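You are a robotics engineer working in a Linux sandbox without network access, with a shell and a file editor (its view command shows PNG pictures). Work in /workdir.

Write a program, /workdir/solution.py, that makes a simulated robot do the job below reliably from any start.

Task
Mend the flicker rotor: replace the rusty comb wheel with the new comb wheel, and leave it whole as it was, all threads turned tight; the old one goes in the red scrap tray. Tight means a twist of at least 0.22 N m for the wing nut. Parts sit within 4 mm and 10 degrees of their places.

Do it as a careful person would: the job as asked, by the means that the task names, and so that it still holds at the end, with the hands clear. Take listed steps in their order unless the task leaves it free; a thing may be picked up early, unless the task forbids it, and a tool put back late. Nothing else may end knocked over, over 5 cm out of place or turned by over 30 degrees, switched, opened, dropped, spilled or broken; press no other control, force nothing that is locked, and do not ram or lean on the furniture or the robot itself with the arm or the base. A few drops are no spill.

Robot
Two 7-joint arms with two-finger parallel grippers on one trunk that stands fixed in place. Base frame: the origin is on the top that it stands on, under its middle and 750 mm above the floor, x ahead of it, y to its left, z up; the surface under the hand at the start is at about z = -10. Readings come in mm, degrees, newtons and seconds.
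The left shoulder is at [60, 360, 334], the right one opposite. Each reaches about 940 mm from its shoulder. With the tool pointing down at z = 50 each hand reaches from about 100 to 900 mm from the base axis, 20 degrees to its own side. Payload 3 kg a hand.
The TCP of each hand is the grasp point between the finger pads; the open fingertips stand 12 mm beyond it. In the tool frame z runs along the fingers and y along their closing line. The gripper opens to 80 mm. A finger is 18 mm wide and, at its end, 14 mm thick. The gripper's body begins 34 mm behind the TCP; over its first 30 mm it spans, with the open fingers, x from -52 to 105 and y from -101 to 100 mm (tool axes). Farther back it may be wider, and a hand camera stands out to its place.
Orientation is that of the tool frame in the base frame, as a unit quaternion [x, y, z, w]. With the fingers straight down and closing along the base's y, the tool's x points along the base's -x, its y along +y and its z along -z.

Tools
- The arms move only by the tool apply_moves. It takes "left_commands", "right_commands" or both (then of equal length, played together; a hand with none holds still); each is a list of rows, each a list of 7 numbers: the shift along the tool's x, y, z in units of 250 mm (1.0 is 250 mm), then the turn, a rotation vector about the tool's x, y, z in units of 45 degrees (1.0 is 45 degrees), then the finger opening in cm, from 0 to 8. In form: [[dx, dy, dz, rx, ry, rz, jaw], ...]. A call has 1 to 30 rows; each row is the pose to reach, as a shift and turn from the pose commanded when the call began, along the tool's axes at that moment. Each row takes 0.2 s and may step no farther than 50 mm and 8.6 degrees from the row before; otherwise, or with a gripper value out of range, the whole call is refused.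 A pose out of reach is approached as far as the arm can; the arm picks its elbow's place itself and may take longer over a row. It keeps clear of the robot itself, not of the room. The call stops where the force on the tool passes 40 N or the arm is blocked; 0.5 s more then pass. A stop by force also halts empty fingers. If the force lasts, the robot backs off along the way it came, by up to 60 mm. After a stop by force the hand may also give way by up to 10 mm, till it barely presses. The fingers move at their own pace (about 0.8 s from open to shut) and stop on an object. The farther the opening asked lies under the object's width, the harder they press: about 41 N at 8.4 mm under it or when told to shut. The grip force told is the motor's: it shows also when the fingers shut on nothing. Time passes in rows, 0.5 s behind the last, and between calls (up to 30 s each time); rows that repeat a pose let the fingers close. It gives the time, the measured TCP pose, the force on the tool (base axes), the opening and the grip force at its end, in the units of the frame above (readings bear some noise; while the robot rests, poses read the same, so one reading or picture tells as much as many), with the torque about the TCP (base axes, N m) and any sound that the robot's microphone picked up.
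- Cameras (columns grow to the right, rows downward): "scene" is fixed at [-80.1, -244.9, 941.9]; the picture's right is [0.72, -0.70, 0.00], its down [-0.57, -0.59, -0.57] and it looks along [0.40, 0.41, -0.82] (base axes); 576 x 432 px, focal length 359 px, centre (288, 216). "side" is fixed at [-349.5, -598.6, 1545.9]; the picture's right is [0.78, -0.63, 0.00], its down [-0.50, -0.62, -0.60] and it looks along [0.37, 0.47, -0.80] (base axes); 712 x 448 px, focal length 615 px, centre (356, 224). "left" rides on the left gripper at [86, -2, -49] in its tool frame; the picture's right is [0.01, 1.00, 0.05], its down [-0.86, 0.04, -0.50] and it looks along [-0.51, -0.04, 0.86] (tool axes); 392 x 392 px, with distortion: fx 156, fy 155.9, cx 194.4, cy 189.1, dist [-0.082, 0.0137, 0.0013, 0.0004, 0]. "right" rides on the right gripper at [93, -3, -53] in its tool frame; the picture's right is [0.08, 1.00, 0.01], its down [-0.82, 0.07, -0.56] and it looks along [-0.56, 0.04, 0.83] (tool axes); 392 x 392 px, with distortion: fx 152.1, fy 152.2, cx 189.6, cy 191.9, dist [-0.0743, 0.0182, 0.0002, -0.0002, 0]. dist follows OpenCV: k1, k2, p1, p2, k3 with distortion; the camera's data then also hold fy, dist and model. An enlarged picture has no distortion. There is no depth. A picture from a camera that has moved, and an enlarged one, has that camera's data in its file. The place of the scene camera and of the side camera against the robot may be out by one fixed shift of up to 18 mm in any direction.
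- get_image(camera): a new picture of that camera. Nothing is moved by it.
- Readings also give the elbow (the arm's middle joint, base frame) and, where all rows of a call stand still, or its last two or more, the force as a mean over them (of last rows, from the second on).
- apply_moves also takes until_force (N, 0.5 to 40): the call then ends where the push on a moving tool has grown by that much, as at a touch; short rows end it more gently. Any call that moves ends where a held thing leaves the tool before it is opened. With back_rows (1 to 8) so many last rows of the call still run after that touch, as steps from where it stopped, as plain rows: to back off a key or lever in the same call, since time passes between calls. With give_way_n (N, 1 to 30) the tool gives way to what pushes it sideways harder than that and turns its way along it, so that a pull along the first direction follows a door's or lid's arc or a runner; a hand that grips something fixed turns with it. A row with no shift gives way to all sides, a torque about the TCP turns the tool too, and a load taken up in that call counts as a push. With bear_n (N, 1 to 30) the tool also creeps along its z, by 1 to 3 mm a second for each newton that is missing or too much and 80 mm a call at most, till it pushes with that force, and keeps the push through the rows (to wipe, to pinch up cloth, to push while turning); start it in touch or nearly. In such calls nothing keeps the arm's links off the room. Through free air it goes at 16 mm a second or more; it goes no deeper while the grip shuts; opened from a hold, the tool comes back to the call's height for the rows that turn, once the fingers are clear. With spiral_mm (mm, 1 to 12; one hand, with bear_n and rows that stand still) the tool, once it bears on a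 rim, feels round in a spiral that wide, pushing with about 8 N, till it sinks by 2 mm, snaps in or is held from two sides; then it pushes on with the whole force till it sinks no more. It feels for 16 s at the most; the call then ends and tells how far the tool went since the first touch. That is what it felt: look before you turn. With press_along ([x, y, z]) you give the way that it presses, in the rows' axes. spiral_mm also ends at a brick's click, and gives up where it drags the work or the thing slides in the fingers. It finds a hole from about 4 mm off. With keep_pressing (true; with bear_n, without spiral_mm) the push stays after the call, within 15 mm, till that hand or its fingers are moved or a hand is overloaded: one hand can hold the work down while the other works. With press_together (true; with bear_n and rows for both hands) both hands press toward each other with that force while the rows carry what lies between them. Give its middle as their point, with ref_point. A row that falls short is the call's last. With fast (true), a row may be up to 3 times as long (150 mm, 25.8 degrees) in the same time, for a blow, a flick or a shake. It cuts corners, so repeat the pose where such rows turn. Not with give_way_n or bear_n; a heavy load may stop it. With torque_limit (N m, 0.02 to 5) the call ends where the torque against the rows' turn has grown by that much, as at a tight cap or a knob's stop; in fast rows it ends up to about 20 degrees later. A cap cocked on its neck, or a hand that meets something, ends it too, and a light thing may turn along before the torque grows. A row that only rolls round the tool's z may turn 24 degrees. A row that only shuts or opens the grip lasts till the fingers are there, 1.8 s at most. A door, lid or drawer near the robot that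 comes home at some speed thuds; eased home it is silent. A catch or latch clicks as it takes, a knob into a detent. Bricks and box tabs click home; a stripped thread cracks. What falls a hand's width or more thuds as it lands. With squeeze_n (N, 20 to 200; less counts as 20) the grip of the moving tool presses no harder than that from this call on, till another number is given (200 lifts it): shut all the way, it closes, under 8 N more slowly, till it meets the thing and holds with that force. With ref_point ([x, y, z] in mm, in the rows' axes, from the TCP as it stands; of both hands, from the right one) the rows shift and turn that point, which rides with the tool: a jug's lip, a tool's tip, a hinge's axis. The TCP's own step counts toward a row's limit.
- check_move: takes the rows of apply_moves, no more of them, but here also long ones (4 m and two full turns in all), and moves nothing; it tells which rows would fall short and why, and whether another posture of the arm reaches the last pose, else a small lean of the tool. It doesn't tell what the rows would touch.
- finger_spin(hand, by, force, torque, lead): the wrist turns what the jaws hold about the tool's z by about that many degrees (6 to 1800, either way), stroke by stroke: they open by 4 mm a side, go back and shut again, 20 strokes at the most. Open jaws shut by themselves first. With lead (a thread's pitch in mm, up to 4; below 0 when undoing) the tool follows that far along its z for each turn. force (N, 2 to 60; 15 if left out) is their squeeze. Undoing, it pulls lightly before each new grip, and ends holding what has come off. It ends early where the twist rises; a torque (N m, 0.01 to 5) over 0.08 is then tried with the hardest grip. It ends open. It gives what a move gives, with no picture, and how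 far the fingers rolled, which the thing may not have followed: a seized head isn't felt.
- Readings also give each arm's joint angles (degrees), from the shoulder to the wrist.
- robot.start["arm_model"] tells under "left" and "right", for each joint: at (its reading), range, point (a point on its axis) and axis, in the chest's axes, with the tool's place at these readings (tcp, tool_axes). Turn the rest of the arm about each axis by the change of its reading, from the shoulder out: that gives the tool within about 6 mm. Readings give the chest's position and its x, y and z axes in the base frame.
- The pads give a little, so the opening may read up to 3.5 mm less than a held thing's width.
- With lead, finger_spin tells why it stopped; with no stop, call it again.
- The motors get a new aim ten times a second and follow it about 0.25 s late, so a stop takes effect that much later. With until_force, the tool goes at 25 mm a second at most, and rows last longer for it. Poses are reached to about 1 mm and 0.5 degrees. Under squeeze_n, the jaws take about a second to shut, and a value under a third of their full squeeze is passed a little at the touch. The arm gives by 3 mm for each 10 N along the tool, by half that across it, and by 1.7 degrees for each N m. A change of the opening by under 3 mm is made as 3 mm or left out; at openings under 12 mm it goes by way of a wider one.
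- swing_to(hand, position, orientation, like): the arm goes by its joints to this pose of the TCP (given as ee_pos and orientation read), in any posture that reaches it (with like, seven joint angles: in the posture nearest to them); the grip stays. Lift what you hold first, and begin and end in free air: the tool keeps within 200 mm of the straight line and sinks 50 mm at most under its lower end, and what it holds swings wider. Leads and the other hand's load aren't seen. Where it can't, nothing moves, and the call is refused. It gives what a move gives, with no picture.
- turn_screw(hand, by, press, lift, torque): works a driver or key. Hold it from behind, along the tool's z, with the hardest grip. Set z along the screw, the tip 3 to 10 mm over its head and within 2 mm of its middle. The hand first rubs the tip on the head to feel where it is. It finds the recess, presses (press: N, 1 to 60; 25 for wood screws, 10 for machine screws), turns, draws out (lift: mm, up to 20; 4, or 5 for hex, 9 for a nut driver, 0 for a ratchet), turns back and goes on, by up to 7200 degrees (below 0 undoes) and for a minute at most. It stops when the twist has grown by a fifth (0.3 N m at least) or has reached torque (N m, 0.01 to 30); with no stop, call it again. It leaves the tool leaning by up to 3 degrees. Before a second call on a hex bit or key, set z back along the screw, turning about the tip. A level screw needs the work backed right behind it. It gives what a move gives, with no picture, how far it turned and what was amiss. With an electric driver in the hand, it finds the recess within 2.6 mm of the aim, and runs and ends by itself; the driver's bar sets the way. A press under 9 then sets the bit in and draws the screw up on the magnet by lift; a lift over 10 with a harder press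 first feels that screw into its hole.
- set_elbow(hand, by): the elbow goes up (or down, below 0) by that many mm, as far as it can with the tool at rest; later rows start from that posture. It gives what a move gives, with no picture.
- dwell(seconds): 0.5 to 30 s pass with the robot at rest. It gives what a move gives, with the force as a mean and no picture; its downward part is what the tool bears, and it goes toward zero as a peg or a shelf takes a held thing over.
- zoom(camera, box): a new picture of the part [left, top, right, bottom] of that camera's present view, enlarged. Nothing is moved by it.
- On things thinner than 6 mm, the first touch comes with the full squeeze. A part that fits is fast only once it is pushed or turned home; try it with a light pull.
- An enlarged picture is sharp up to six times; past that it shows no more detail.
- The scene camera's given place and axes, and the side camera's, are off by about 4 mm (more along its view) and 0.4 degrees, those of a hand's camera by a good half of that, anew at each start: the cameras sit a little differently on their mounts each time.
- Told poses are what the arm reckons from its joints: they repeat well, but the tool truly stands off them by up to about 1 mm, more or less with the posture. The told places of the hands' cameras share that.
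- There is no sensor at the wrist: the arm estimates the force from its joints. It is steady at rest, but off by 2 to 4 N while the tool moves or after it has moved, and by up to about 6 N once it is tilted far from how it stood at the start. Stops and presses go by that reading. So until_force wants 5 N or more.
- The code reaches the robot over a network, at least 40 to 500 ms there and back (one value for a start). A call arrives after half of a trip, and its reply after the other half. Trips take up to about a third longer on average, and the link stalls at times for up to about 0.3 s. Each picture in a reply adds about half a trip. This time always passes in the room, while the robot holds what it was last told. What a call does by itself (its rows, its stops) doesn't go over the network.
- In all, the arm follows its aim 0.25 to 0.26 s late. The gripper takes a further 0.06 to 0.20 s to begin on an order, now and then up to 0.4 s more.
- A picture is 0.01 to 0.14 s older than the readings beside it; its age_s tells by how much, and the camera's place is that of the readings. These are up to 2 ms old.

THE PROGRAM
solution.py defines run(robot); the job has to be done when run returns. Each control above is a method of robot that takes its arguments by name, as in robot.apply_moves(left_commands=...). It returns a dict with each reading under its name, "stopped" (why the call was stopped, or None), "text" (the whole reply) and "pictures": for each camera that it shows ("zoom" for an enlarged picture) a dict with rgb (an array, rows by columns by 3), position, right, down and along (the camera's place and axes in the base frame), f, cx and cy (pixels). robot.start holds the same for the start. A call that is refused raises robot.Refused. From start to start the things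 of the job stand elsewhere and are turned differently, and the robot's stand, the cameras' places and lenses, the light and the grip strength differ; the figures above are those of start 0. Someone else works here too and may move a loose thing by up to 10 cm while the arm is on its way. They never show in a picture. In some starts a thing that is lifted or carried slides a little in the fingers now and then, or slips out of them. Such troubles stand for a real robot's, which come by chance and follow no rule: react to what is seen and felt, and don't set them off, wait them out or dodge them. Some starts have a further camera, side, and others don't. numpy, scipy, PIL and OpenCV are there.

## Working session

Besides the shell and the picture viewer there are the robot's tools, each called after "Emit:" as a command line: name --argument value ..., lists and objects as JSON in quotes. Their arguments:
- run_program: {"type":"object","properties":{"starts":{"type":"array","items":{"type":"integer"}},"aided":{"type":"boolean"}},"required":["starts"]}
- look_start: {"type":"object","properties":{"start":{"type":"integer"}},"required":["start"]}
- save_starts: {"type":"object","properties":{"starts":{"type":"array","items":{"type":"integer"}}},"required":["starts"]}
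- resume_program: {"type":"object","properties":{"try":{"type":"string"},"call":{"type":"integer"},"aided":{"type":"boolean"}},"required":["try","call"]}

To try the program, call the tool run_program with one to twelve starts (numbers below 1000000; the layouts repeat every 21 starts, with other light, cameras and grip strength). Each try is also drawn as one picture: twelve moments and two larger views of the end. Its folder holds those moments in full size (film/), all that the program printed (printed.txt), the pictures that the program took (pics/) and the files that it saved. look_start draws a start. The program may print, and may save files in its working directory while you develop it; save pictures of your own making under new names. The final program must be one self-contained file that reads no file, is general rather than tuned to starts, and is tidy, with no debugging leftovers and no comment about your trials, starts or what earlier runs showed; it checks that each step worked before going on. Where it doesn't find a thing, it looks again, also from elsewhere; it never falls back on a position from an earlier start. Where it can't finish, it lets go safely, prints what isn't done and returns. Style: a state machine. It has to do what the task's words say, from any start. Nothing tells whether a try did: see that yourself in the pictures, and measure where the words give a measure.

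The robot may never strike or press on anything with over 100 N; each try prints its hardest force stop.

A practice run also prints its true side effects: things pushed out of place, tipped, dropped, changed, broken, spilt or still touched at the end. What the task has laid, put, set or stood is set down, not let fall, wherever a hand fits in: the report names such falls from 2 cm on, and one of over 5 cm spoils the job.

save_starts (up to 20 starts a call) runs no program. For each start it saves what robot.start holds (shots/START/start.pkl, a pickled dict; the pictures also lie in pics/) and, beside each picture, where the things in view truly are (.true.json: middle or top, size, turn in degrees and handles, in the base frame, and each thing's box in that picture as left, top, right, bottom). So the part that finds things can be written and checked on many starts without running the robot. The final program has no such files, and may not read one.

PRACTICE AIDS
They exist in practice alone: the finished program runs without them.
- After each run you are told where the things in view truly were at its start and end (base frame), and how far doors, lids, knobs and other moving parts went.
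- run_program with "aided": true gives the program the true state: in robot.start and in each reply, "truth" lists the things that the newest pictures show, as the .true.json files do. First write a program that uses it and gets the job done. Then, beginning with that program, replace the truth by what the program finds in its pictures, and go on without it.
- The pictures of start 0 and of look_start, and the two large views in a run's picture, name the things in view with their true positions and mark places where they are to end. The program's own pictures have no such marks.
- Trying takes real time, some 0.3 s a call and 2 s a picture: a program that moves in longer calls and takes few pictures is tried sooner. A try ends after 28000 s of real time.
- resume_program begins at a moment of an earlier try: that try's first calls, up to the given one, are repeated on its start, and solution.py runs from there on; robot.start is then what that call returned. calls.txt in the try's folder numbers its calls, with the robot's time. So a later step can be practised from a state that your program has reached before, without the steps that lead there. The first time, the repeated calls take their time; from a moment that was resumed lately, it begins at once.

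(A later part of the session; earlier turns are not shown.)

```bash
cd /workdir/dev && cat src/25_finding.py src/30_arm.py
```

```text
def upright(place, yaw, scale):
    return Pose(np.array(place, float), turn('z', yaw), scale)


def variants(pose, turns=(0,), sizes=(1,)):
    """The pose turned about its own axis and resized in all these ways."""
    return [Pose(pose.pos, pose.rot @ turn('z', angle), pose.scale * size) for angle in turns for size in sizes]


def best_of(views, shape, poses):
    return max(poses, key=lambda pose: sum(view.score(shape, pose) for view in views))


def sightings(views, shape, guesses, radius, count=3, slack=(9, 9, 0.3, 0, 0, 9, 0)):
    """Where the shape may stand near the guesses, as (score, pose), the best first."""
    found = []
    for view in views:
        for pose in view.search(shape, guesses, radius, count):
            pose = fit([view], shape, pose, slack, reaches=(5, 4, 3, 2))
            found.append((view.score(shape, pose), pose))
    return sorted(found, key=lambda item: -item[0])


def crown_sightings(views, pose, turns, radius):
    return sightings(views, CROWN, variants(pose, turns, (0.95, 1, 1.05)), radius, 2, (9, 9, 0, 0, 0, 9, 3))


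def calibrate(views, crown, mount):
    """Fits the rotor's crown and the camera's mount together. Gives the crown and the views that show it."""
    shown, matches = [], []
    for view in views:
        for score, pose in crown_sightings([view], crown, (0,), 16)[:1]:
            if score > FAINT:
                shown.append(view)
                matches.append(view.match(CROWN, pose, 2))
    if len(shown) < 4:
        raise Trouble('the rotor shows too poorly')
    slack = [9, 9, 9, 0, 0, 5, 4]
    crown = fit(shown, CROWN, crown, slack, mount, (80, 30, 10, 5), matches)
    return fit(shown, CROWN, crown, slack, mount), shown


def with_bore(view, wheel):
    """The wheel's pose, turned by whole tines so that its axes lie along its square bore."""
    return best_of([view], BORE, variants(wheel, (0, 30, 60)))


def on_axis(view, pose, seat):
    """The pose slid along the line of sight to where it comes nearest to the shaft's axis."""
    ray = pose.pos - view.eye
    return replace(pose, pos=view.eye + ray * ((seat.pos - view.eye)[:2] @ ray[:2]) / (ray[:2] @ ray[:2]))


def in_fingers(view, kind, expected):
    """The score and pose of a held part, which may have slid or swung about the fingers' closing line."""
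    turns = {WHEEL: range(-12, 13, 3), NUT: range(-42, 43, 7)}.get(kind, (0,))
    score, pose = max(sightings([view], kind.shape, variants(expected, turns), 5, 1, (3, 3, 1, 0, 0, 9, 0)),
                      key=lambda item: item[0], default=(0.0, expected))
    starts = [pose]
    if score < 0.55:
        for angle in range(-40, 41, 8):
            swing = twist(view.tool.rot[:, 1] * angle)
            pivot = view.tool.apply([0, 0, 6])
            for sunk in (0, 4, 8):
                guess = Pose(pivot + swing @ (expected.pos - pivot) - sunk * UP, swing @ expected.rot, expected.scale)
                starts += view.search(kind.shape, variants(guess, turns), 10, 1)
    starts = sorted(starts, key=lambda start: -view.score(kind.shape, start))[:6]
    swung = best_of([view], kind.shape, [fit([view], kind.shape, start, (5, 5, 5, 8, 8, 8, 0), reaches=(8, 6, 5, 4, 3, 2, 2))
                                         for start in starts])
    gain = view.score(kind.shape, swung) - score
    log('in_fingers', score, gain, swung.pos - pose.pos, swung.tilt)  #DBG
    return (score + gain, swung) if gain > 0.03 else (score, pose)


def resting(view, kind, spot, scale, radius, count):
    """Where a part may rest on the level of a spot, on any of its faces; as (score, pose), the best first."""
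    found = []
    for tilt, roll in kind.rests:
        pose = Pose(spot, turn('x', tilt) @ turn('z', roll), scale)
        foot = spot + (spot[2] - kind.lowest(pose)) * UP
        yaws = np.arange(0, 360 if tilt else kind.period or 1, 3 if kind is WHEEL else 12)
        guesses = [Pose(foot, turn('z', yaw) @ pose.rot, scale) for yaw in yaws]
        found += sightings([view], kind.shape, guesses, radius, count, (9, 9, 0.3, 3, 3, 9, 0))
    return sorted(found, key=lambda item: -item[0])


def triangulate(views, shape, pose):
    """The pose that suits all views, for a part that may lie higher or more tilted than the first view suggests."""
    ray = views[0].eye - pose.pos
    tilts = [np.zeros(3), *circle(14, 0, 6)[:, :3], *circle(28, 0, 12)[:, :3]]
    starts = [Pose(pose.pos + ray * rise / ray[2], twist(tilt) @ pose.rot, pose.scale)
              for rise in range(0, 40, 3) for tilt in tilts]

    def nearness(start):
        return sum(view.match(shape, start, 6)[3].sum() for view in views)

    starts = [pose, *sorted(starts, key=nearness)[-14:]]
    return best_of(views, shape, [fit(views, shape, start, (9, 9, 9, 9, 9, 9, 0), reaches=(12, 9, 7, 5, 4, 3, 2, 2))
                                  for start in starts])


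def redness(views, wheel, above):
    """How red a wheel's tines look where the wheels above it leave them open."""
    points = wheel.apply(all_round(polyline([[19, 0, TINE_H], [31, 0, TINE_H]], 3), 12)[:, :3])
    values = []
    for view in views:
        open_to_eye = (points - wheel.pos)[:, :2] @ (view.eye - wheel.pos)[:2] > 0
        for cover in above:
            ray = view.eye - points
            x, y, _ = cover.local(points + ray * (cover.pos[2] - wheel.pos[2]) / ray[:, 2:]).T
            beside_tine = np.hypot(x, y) * np.abs(wrap(np.arctan2(y, x), np.pi / 6)) > TINE_HALF + 1
            open_to_eye &= (np.hypot(x, y) > TINE_R + 1) | beside_tine & (np.hypot(x, y) > DISC_R)
        tints = view.tints(points)[open_to_eye]
        values += list(tints[:, 0] - tints[:, 1] / 2)
    return float(np.nanmedian(values))


def behind(view, points, pose, kind):
    """Which of the points a part may hide from the camera."""
    eye, hidden = pose.local(view.eye), False
    rays = pose.local(points) - eye
    for z in (0, kind.height):
        share = (z - eye[2]) / np.minimum(rays[..., 2:], -1e-6)
        hidden |= np.linalg.norm((eye + rays * share)[..., :2], axis=-1) < kind.radius + 5
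    return hidden


class Plan:
    """The work area seen from above: a grid of cells on one level."""
    CELL = 4.0
    X, Y = np.mgrid[-40:800:CELL, -700:720:CELL]

    @classmethod
    def cells(cls, z):
        return np.dstack([cls.X, cls.Y, np.full(cls.X.shape, z)])

    @classmethod
    def within(cls, place, radius):
        return np.hypot(cls.X - place[0], cls.Y - place[1]) < radius

    @classmethod
    def grown(cls, mask, by):
        return cls.distance_to(mask) <= by

    @classmethod
    def distance_to(cls, mask):
        return cls.CELL * np.minimum(cv2.distanceTransform((~mask).astype(np.uint8), cv2.DIST_L2, 5), 1000)

    @classmethod
    def wide(cls, mask, radius):
        """Those parts of a mask in which a circle of this radius has room."""
        return cls.grown(~cls.grown(~mask, radius), radius)

    @classmethod
    def read(cls, layer, points):
        index = np.rint((points[..., :2] - [cls.X[0, 0], cls.Y[0, 0]]) / cls.CELL).astype(int)
        index = np.clip(index, 0, np.array(layer.shape) - 1)
        return layer[index[..., 0], index[..., 1]]


@dataclass(frozen=True)
class Tray:
    pose: Pose
    half: float

    RIM, FLOOR = 32.0, 4.0

    def holds(self, place, margin=0.0):
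        return bool(np.abs(self.pose.local(place)[:2]).max() < self.half - margin)

    def rim(self):
        inset = self.half - 4
        return self.pose.apply(all_round(polyline([[inset, -inset, self.RIM], [inset, inset, self.RIM]], 9), 4)[:, :3])


class Table:
    """The table top: its height and colour, where it is bare, and how high the big things on it stand."""

    def __init__(self, views, z, rotor):
        self.z = z
        tints = np.array([view.tints(Plan.cells(z)) for view in views])
        self.tint = np.nanmedian(tints[:, (Plan.X > 150) & (Plan.X < 480) & (np.abs(Plan.Y) < 400)], (0, 1))
        red, blue, light = np.moveaxis(tints - self.tint, -1, 0)
        bare = ((np.hypot(red, blue) < 0.13) & (light > -0.6) & (light < 0.35)).any(0)
        tray = Plan.grown(Plan.wide((red > 0.35).any(0) & ~bare, 12), 10)
        covered = ~bare & ~tray & ~np.isnan(light).all(0) & (Plan.X > 250) & ~Plan.within(rotor, BASE_R + 5)
        self.taken = Plan.wide(~bare & ~tray, 6)

        labels, count = ndimage.label(covered & ((light > 0.2) & (blue - red > 0.1)).any(0))
        leaflet = np.zeros(labels.shape, np.uint8)
        if count:
            biggest = np.argwhere(labels == np.bincount(labels.ravel())[1:].argmax() + 1)
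            cv2.fillConvexPoly(leaflet, cv2.convexHull(biggest[:, ::-1].astype(np.int32)), 1)
        leaflet = leaflet.astype(bool) & ~Plan.wide(bare, 16)
        slope = np.minimum(300, 20 + 2.2 * Plan.CELL * np.cumsum(leaflet, 0)) * leaflet
        walls = Plan.grown(Plan.wide(covered & ~leaflet, 56), 30)
        self.heights = z + np.maximum(ndimage.maximum_filter(slope, (5, 17)), 240 * walls)

    def is_bare(self, view, spot, radius, held, kind):
        """Whether nothing lies round a spot, as far as it shows past a held part."""
        cells = Plan.cells(self.z)[Plan.within(spot, radius)]
        tints = view.tints(cells[~behind(view, cells, held, kind)])
        usual = np.nanmedian(tints, 0)
        red, blue, light = (tints - usual).T
        odd = (np.hypot(red, blue) > 0.18) | (np.abs(light) > 0.6)
        log('bare', odd.sum(), len(cells), len(tints), np.round(usual - self.tint, 2).tolist())  #DBG
        return odd.sum() < 10 and usual[0] < self.tint[0] + 0.3

    def find_tray(self, views, half=None, held=None):
        """The square that covers the red best, and how much of it was seen to be red. Looks past a held wheel."""
        cells, votes = Plan.cells(self.z + Tray.RIM - 2), []
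        for view in views:
            red = view.tints(cells)[..., 0] - self.tint[0]
            if held:
                red[behind(view, cells, held, WHEEL)] = np.nan
            votes.append(np.sign(red - 0.3))
        vote = np.nan_to_num(np.fmin.reduce(votes)).astype(np.float32)
        best = (0.0, None)
        for size in [half] if half else np.arange(64, 100, 3):
            x, y = np.mgrid[-36:37, -36:37] * Plan.CELL
            for yaw in range(0, 90, 3):
                u, v = np.tensordot(turn('z', -yaw)[:2, :2], [x, y], 1)
                stamp = np.clip((size - np.maximum(abs(u), abs(v))) / Plan.CELL + 0.5, 0, 1)
                _, merit, _, (j, i) = cv2.minMaxLoc(cv2.filter2D(vote, -1, stamp, borderType=cv2.BORDER_CONSTANT))
                if merit > best[0]:
                    best = (merit, Tray(upright(at_height(cells[i, j], self.z), yaw, 1.0), size))
        merit, tray = best
        return tray, merit * (Plan.CELL / (2 * tray.half)) ** 2 if tray else 0.0


# ---------------------------------------------------------------- moving

@dataclass(frozen=True)
class Stance:
    """A pose of the tool: pointing down, turned about the vertical by yaw and about its closing line by lean."""
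    pos: np.ndarray
    yaw: float
    lean: float = 0.0

    @property
    def pose(self):
        return Pose(self.pos, turn('z', self.yaw) @ turn('y', 180 + self.lean))

    def raised(self, by):
        return replace(self, pos=self.pos + by * UP)

    def at_height(self, z):
        return replace(self, pos=at_height(self.pos, z))

    def off(self, other):
        """The distance and the angle to another stance."""
        return np.linalg.norm(other.pos - self.pos), np.hypot(other.yaw - self.yaw, other.lean - self.lean)

    def toward(self, goal, share):
        return Stance(self.pos + (goal.pos - self.pos) * share, self.yaw + (goal.yaw - self.yaw) * share,
                      self.lean + (goal.lean - self.lean) * share)

    def steps_to(self, goal, shift, angle):
        """Stances on the straight way to the goal, no farther apart than this shift and angle."""
        count = max(1, int(np.ceil(max(np.divide(self.off(goal), (shift, angle))))))
        return [self.toward(goal, (k + 1) / count) for k in range(count)]


class Arm:
    """The right arm with its gripper and camera."""

    def __init__(self, robot):
        self.robot, self.reply = robot, robot.start
        model = robot.start['arm_model']['right']
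        self.shoulder = np.add(robot.start['chest position'], model['point'][1])
        self.wrist_range = model['range'][6]
        self.jaw = OPEN
        self.lag = np.zeros(3)      # how far the tool is thought to stand off its commanded place
        self.mount = np.zeros(6)    # the correction of the camera's told place
        self.lens = None            # the last plain view, by which enlarged ones are aimed
        self.missed = []            # stances that the arm has fallen short of

    def read(self, name):
        return np.array(self.reply['right_' + name], float)

    @property
    def width(self):
        return float(self.read('width'))

    @property
    def tool(self):
        return Pose(self.read('ee_pos'), Rotation.from_quat(self.read('orientation')).as_matrix())

    @property
    def stance(self):
        """The measured stance; the wrist's angle tells in which full turn its yaw lies."""
        tool = self.tool
        rough = bearing(tool.pos - self.shoulder) - self.read('joint angles')[6]
        return Stance(tool.pos, rough + wrap(bearing(tool.rot[:, 1]) - 90 - rough), bearing([-tool.rot[2, 2], tool.rot[2, 0]]))

    @property
    def twist(self):
        """The torque that resists a turn to the right."""
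        return float(self.read('ft_torque')[2])

    def wrist(self, stance):
        """About where the middle of the wrist lies at a stance."""
        tool = stance.pose
        inward = tool.local(self.shoulder)[:2]
        return tool.apply([*(inward * 88 / np.linalg.norm(inward)), -210])

    def is_cramped(self, stance):
        """Whether the elbow would be folded to its end, or the arm has fallen short of such a stance before."""
        return apart(self.wrist(stance), self.shoulder) < 215 or any(max(stance.off(other)) < 35 for other in self.missed)

    def yaw_range(self, place):
        """The yaws that the wrist can take over a place."""
        ahead = bearing(place - self.shoulder)
        return ahead - self.wrist_range[1] + 12, ahead - self.wrist_range[0] - 12

    def _rows(self, stances):
        tool, rows, last = self.tool, [], np.zeros(3)
        for stance in stances:
            short = Rotation.from_matrix(tool.rot.T @ stance.pose.rot).as_rotvec(degrees=True)
            other_way_round = short * (1 - 360 / max(np.linalg.norm(short), 1))
            last = min(short, other_way_round, key=lambda vector: np.linalg.norm(vector - last))
            rows.append([*map(float, tool.local(stance.pos + self.lag) / 250), *map(float, last / 45), self.jaw / 10])
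        return rows

    def play(self, rows, **options):
        """Plays rows, and tells whether they ran to their end."""
        self.reply = self.robot.apply_moves(right_commands=rows, **options)
        self.lag = np.zeros(3)
        if self.jaw == SHUT and self.width < EMPTY_BELOW:
            raise Trouble('the fingers are empty')
        return not self.reply['stopped']

    def reaches(self, way):
        """Whether the arm can follow these stances, one after the other."""
        for shift in 50, 80, 130, 250:
            stances = [step for a, b in zip([self.stance, *way], way) for step in a.steps_to(b, shift, shift / 3)]
            if len(stances) <= 30:
                break
        return 'every row is in reach' in self.robot.check_move(right_commands=self._rows(stances[:30]))['text']

    def advance(self, goal, shift=40.0, **options):
        """Goes straight toward the goal, and tells whether it got there without a stop."""
        while True:
            steps = self.stance.steps_to(goal, shift, 8)
            if not self.play(self._rows(steps[:21]), **options):
                return False
            if max(self.stance.off(steps[:21][-1])) > 8:
                self.missed.append(goal)
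                raise Trouble('the arm fell short')
            self.lag = 0.7 * np.clip(self.stance.pos - steps[:21][-1].pos, -0.7, 0.7)
            if len(steps) <= 21:
                return True

    def go(self, goal, shift=40.0):
        if not self.advance(goal, shift):
            raise Trouble('the arm was stopped on its way')

    def unwind(self):
        """Lifts an arm whose elbow has swung far aside, and takes it back to its usual posture."""
        if abs(self.read('joint angles')[2]) > 70:
            self.go(self.stance.at_height(400))
            self.reply = swing(self.robot, 'right', Stance(self.shoulder + [400, 0, 70], 0), [0, -10, 0, 110, 0, 80, 0])

    def feel(self, goal, shift=2.0, force=6.0):
        """Creeps toward the goal, and tells whether it touched something."""
        return not self.advance(goal, shift, until_force=force)

    def bear(self, stances):
        """Goes through the stances while bearing down lightly."""
        self.play(self._rows(stances), bear_n=5, press_along=(-UP @ self.tool.rot).tolist())

    def wriggle(self, width):
        """Bears down lightly and feels round in a spiral until what it holds sinks."""
        self.play([[0, 0, 0, 0, 0, 0, SHUT]] * 4, bear_n=7, spiral_mm=width, press_along=(-UP @ self.tool.rot).tolist())

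    def screw(self, by, step=22.5, **options):
        """Rolls the upright tool along the thread, to the left if above 0. Tells whether nothing stopped it."""
        shares = np.linspace(0, 1, int(np.ceil(abs(by) / step)) + 1)[1:].tolist()
        return self.play([[0, 0, -by * t * PITCH / 360 / 250, 0, 0, -by * t / 45, self.jaw / 10] for t in shares], **options)

    def set_jaw(self, jaw):
        self.jaw = float(min(jaw, OPEN))
        self.play([[0, 0, 0, 0, 0, 0, self.jaw / 10]])

    def look(self, place=None, radius=None):
        """A view of all that the camera sees, or an enlarged one of a ball round a place."""
        if place is None:
            reply = self.robot.get_image(camera='right')
            self.lens = View(reply['pictures']['right'], self.tool, self.width, self.mount)
            return self.lens
        same_spot = self.lens.tool.apply(self.tool.local(place))
        ray = same_spot - self.lens.eye
        across = np.linalg.svd(ray[None])[2][1:]
        pixels = self.lens.project(same_spot + circle(radius, 0, 12)[:, :2] @ across)
        half = np.clip(np.ptp(pixels, axis=0).mean() / 2, 30, self.lens.size.min() / 2)
        middle = np.clip(self.lens.project(same_spot), half, self.lens.size - half)
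        reply = self.robot.zoom(camera='right', box=[int(v) for v in (*(middle - half), *(middle + half))])
        return View(reply['pictures']['zoom'], self.tool, self.width, self.mount)


def swing(robot, hand, stance, posture):
    return robot.swing_to(hand=hand, position=stance.pos.tolist(), like=posture,
                          orientation=Rotation.from_matrix(stance.pose.rot).as_quat().tolist())


def park_left_arm(robot):
    """Lifts the left hand and swings it out to its own side, where it leaves the most room."""
    tool = Pose(np.array(robot.start['left_ee_pos']), Rotation.from_quat(robot.start['left_orientation']).as_matrix())
    rise = tool.local(at_height(tool.pos, max(tool.pos[2], 480))) / 250
    robot.apply_moves(left_commands=[[*map(float, rise * k / 10), 0, 0, 0, OPEN / 10] for k in range(1, 11)])
    aside = Stance(at_height(robot.start['arm_model']['left']['point'][0], 560) + [0, 470, 0], 90)
    swing(robot, 'left', aside, [-90, -10, 0, 100, 0, 90, 0])
```

```bash
cd /workdir/dev && cat src/40_bench.py
```

```text
# ---------------------------------------------------------------- what stands where

def lattice(x, y, z, gap):
    axes = [np.linspace(a, b, int(np.ceil(abs(b - a) / gap)) + 1) for a, b in (x, y, z)]
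    return np.stack(np.meshgrid(*axes), -1).reshape(-1, 3)


HAND = np.vstack([
    lattice((-20, 20), (-15, 15), (-34, -34), 5), lattice((-20, 20), (-102, 102), (-34, -34), 10),
    *(lattice((side * x, side * x), (-102, 102), (z, z), 8)
      for x, z in ((22, -44), (24, -56), (27, -75), (31, -100)) for side in (-1, 1)),
    lattice((-52, -30), (-18, 18), (-80, -42), 10), lattice((76, 108), (-20, 20), (-80, -46), 12),
    *(circle(46, z, 24)[:, :3] for z in range(-110, -300, -45))])
CROSSINGS = (340, -30), (210, 10)    # places where the hand can turn freely
WRIST = np.vstack([circle(60, 0, 16), circle(45, -42, 12), circle(15, -60, 4)])[:, :3]


class Hold(Enum):
    PROPER = auto()     # by the waist, fit for the shaft
    RIGHTING = auto()   # across a toppled part, to stand it up
    ANYHOW = auto()     # just to get it out of a tight spot


@dataclass(eq=False)
class Part:
    name: str
    kind: Kind
    pose: Pose      # where it was last seen or left
    seat: Pose      # its place on the shaft
    hold: Hold = Hold.PROPER

    @property
    def toppled(self):
        return self.pose.tilt > 55

    @property
    def gripped_pose(self):
        """The pose that the grip goes by: a toppled part that is taken anyhow counts as standing."""
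        if not self.toppled or self.hold is not Hold.ANYHOW:
            return self.pose
        belly = self.pose.apply([0, 0, self.kind.belly / 2])
        return upright(at_height(belly, self.kind.lowest(self.pose) - 1.5), 0, self.pose.scale)

    @property
    def width(self):
        """Its width between the fingers."""
        by_wings = self.kind is NUT and self.hold is not Hold.PROPER
        return 2 * self.seat.scale * (self.kind.radius if by_wings else self.kind.waist)

    @property
    def jaw(self):
        """The opening at which the fingers pass it."""
        return self.width + 18


class Bench:
    """The rotor, the loose parts and the tray, and the room that they leave."""

    def __init__(self, crown, table):
        self.crown, self.table, self.tray = crown, table, None
        self.stud_top = crown.apply([0, 0, STUD_TOP])
        self.shaft_yaw = None
        self.stack, self.loose = [], []
        z = -2 * (HUB_H + SPACER_H)
        for name, kind in (('bottom wheel', WHEEL), ('lower spacer', SPACER), ('middle wheel', WHEEL),
                           ('upper spacer', SPACER), ('top wheel', WHEEL), ('end disc', DISC), ('wing nut', NUT)):
            seat = replace(crown, pos=crown.apply([0, 0, z]))
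            self.stack.append(Part(name, kind, seat, seat))
            z += kind.height

    def ground(self, place):
        """The point under a place on the table or on the tray's floor."""
        return at_height(place, self.table.z + Tray.FLOOR * self.tray.holds(place))

    def ledges(self):
        """Where things may come to rest on the rotor, as spot and radius: its top tines and its shoulder."""
        tines = [(part.seat.apply([0, 0, TINE_H]), TINE_R) for part in self.stack if part.kind is WHEEL]
        return [*tines[-1:], (self.crown.apply([0, 0, SHOULDER]), 10)]

    def posts(self, but=None):
        """Upright cylinders that enclose the things, as rows of x, y, top and radius.

        The rotor's low base is left out along with a part, since the fingers feel their way down to that.
        """
        size = self.crown.scale
        rows = [(*self.stud_top, STUD_R * size), (*self.crown.apply([0, 0, SHOULDER]), SHAFT_R * size)]
        if not but:
            rows.append((*at_height(self.crown.pos, self.table.z + BASE_H), BASE_R))
        for part in self.stack + self.loose:
            if part is not but:
                top = part.pose.pos + (part.kind.radius if part.toppled else part.kind.height) * size * UP
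                rows.append((*top, part.kind.waist * size))
                rows.append((*(part.pose.pos + 2 * UP if part.kind is WHEEL else top), part.kind.radius * size))
        if self.tray:
            rows += [(*point, 6) for point in self.tray.rim()]
        return np.array(rows)

    def headroom(self, points, margin, but=None):
        """How high each point is over the table, and over the things within the margin round it."""
        x, y, top, radius = self.posts(but).T
        over = np.hypot(points[:, :1] - x, points[:, 1:2] - y) < radius + margin
        ground = np.max([Plan.read(self.table.heights, points + shift) for shift in circle(margin, 0, 5)[:, :3]], 0)
        return points[:, 2] - np.maximum(ground, np.where(over, top, -np.inf).max(1))

    def parking_spots(self, part):
        """Bare places for a part, the roomy ones near the rotor first."""
        taken = self.table.taken | (self.table.heights > self.table.z + 1)
        for x, y, _, radius in self.posts():
            taken |= Plan.within((x, y), radius)
        if self.tray:
            taken |= Plan.within(self.tray.pose.pos, self.tray.half)
        room = Plan.distance_to(taken) - part.kind.radius
        merit = np.minimum(room, 75) - 0.15 * np.hypot(Plan.X - self.crown.pos[0], Plan.Y - self.crown.pos[1])
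        merit -= np.maximum(0, 330 - np.hypot(Plan.X - 60, np.abs(Plan.Y) - 360))
        merit -= 0.5 * np.maximum(0, 240 - Plan.X) + 0.5 * np.maximum(0, Plan.Y - 280)
        merit[(room < 20) | (Plan.X < 150) | (Plan.X > 620) | (np.abs(Plan.Y) > 480)] = -np.inf
        for _ in range(8):
            if merit.max() > -np.inf:
                spot = Plan.cells(self.table.z)[np.unravel_index(merit.argmax(), merit.shape)]
                merit[Plan.within(spot, 60)] = -np.inf
                yield spot


class Pilot:
    """Picks stances that are clear and in reach, and takes the hand and its load there."""

    def __init__(self, arm, bench):
        self.arm, self.bench = arm, bench
        self.held = None    # the part in the fingers
        self.grasp = None   # its pose in the tool's axes
        self.came_from = arm.stance

    def hand(self, stance, jaw):
        """Points that outline the fingers, the hand and the wrist at a stance."""
        finger = np.vstack([lattice((-9, 9), (jaw / 2, jaw / 2 + 14), (0, 12), 7),
                            lattice((-10, 10), (jaw / 2 + 12, jaw / 2 + 26), (-18, -18), 7)])
        return np.vstack([stance.pose.apply(np.vstack([HAND, finger, finger * [1, -1, 1]])), self.arm.wrist(stance) + WRIST])

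    def headroom(self, stance, jaw, but=None):
        return self.bench.headroom(self.hand(stance, jaw), 2, but).min()

    def _leg(self, start, end):
        """Both stances at the least height at which hand and load pass well over all things between them."""
        height = max(start.pos[2], end.pos[2])
        for stance in start.steps_to(end, 20, 10):
            points = self.hand(stance, max(self.arm.width, self.arm.jaw))
            if self.held:
                rings = [circle(radius, 0, 16)[:, :3] for radius in np.arange(self.held.kind.radius, 0, -16)]
                points = np.vstack([points, stance.pose.carry(self.grasp).apply(np.vstack(rings))])
            height = max(height, stance.pos[2] + 10 - self.bench.headroom(points, 15).min())
        return [start.at_height(height), end.at_height(height)]

    def way_to(self, goal, then=()):
        """A low and short way to the goal: straight, by a crossing, or first back the way the hand came; or None."""
        here = self.arm.stance
        routes = [[here, goal]]
        for start, crossing in ([here], CROSSINGS[0]), ([here], CROSSINGS[1]), ([here, self.came_from], CROSSINGS[0]):
            routes.append([*start, *(replace(end, pos=at_height(crossing, end.pos[2])) for end in (start[-1], goal)), goal])
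        ways = [[here, *(stance for a, b in zip(route, route[1:]) for stance in self._leg(a, b)), goal] for route in routes]
        for way in sorted(ways, key=lambda way: np.abs(np.diff([s.pos * [1, 1, 2] for s in way], axis=0)).sum()):
            if self.arm.reaches([*way[1:], *then]):
                return way

    def travel(self, goal):
        way = self.way_to(goal)
        if not way:
            raise Trouble('no way leads there')
        if apart(self.arm.stance.pos, goal.pos) > 60:
            self.came_from = self.arm.stance
        for stance in way:
            if max(self.arm.stance.off(stance)) > 3:
                self.arm.go(stance)

    def hover(self, stance):
        """The stance from which the hand comes down to this one, over the stud or over whatever lies loose."""
        on_shaft = apart(stance.pos, self.bench.stud_top) < 55
        return stance.at_height(max(stance.pos[2] + 15, self.bench.stud_top[2] + 36 if on_shaft else self.bench.table.z + 66))

    def choose(self, stances, jaw, but=None, drop=0.0):
        """The handiest of the stances that is in reach and, raised by `drop` at most, clear; or None."""
        rated, here = [], self.arm.stance
        for stance in stances:
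            low, high = self.arm.yaw_range(stance.pos)
            if not low < stance.yaw < high or self.arm.is_cramped(self.hover(stance)):
                continue
            lack = max(0.0, -self.headroom(stance, jaw, but))
            if lack <= drop:
                crowded = (self.bench.headroom(self.hand(stance, jaw), 20, but) < 10).sum()
                awkward = abs(stance.yaw - (low + high) / 2) + abs(stance.yaw - here.yaw) / 2
                rated.append((crowded + 5 * lack + awkward / 10, stance.raised(lack), stance))
        for _, lowest, stance in sorted(rated, key=lambda item: item[0]):
            if self.way_to(self.hover(lowest), [lowest]):
                return stance

    def view_of(self, place, radius, distance, yaws=YAWS, leans=(15, 35, -10)):
        """Takes the camera to this distance from a place, and gives an enlarged view of it; or None."""
        aim = np.array([90, 0, -51]) + turn('y', -8 if self.held else -22)[:, 2] * distance
        for lean in leans:
            stances = [Stance(place - Stance(place, yaw, lean).pose.rot @ aim, yaw, lean) for yaw in yaws]
            stance = self.choose(stances, OPEN)
            if stance:
                self.travel(stance)
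                return self.arm.look(place, radius)


def gripping(kind, pose, yaw, lean):
    """The stance that grips a part by its waist, leaning so against its axis. A leaning hand stays back off the shaft."""
    cos, sin = np.cos(np.radians(lean)), np.sin(np.radians(lean))
    slant = bearing((turn('z', -yaw) @ pose.rot[:, 2])[::-2])
    offset = turn('z', yaw) @ turn('y', slant) @ [5 * sin, 0, kind.tip + 12 * cos + 9 * abs(sin)]
    return Stance(pose.pos + offset, yaw, lean + slant)


def grips(part, lean):
    """The stances that take a part in its hold. To be righted, it is taken so that the hand can lean the other way."""
    kind, pose = part.kind, part.gripped_pose
    heading, both_ways = bearing(pose.rot[:, 2]), np.arange(-180, 361, 180)
    if part.hold is Hold.RIGHTING:
        cos, sin = np.cos(np.radians(lean)), np.sin(np.radians(lean))
        belly = pose.apply([0, 0, kind.belly])
        rise = kind.lowest(pose) + 0.5 + 12 * cos + 9 * abs(sin) - belly[2]
        return [Stance(belly + turn('z', yaw) @ [rise * sin / cos, 0, rise], yaw, lean)
                for yaw in heading + both_ways[int(lean > 0)::2]]
    yaws = YAWS
    if part.hold is Hold.PROPER and kind is NUT:
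        yaws = pose.yaw + both_ways
    elif part.hold is Hold.PROPER and pose.tilt > 8:
        yaws = heading + both_ways
    return [gripping(kind, pose, yaw, lean) for yaw in yaws]


def setting(grasp, place, yaw):
    """The stance at this yaw in which a part with this grasp stands at the place, as upright as the hand can hold it."""
    lean = bearing([-grasp.rot[2, 2], grasp.rot[0, 2]])
    stance = Stance(place, yaw, np.clip(lean, -30, 52))
    return replace(stance, pos=place - stance.pose.rot @ grasp.pos).raised(abs(lean - stance.lean) / 6)
```

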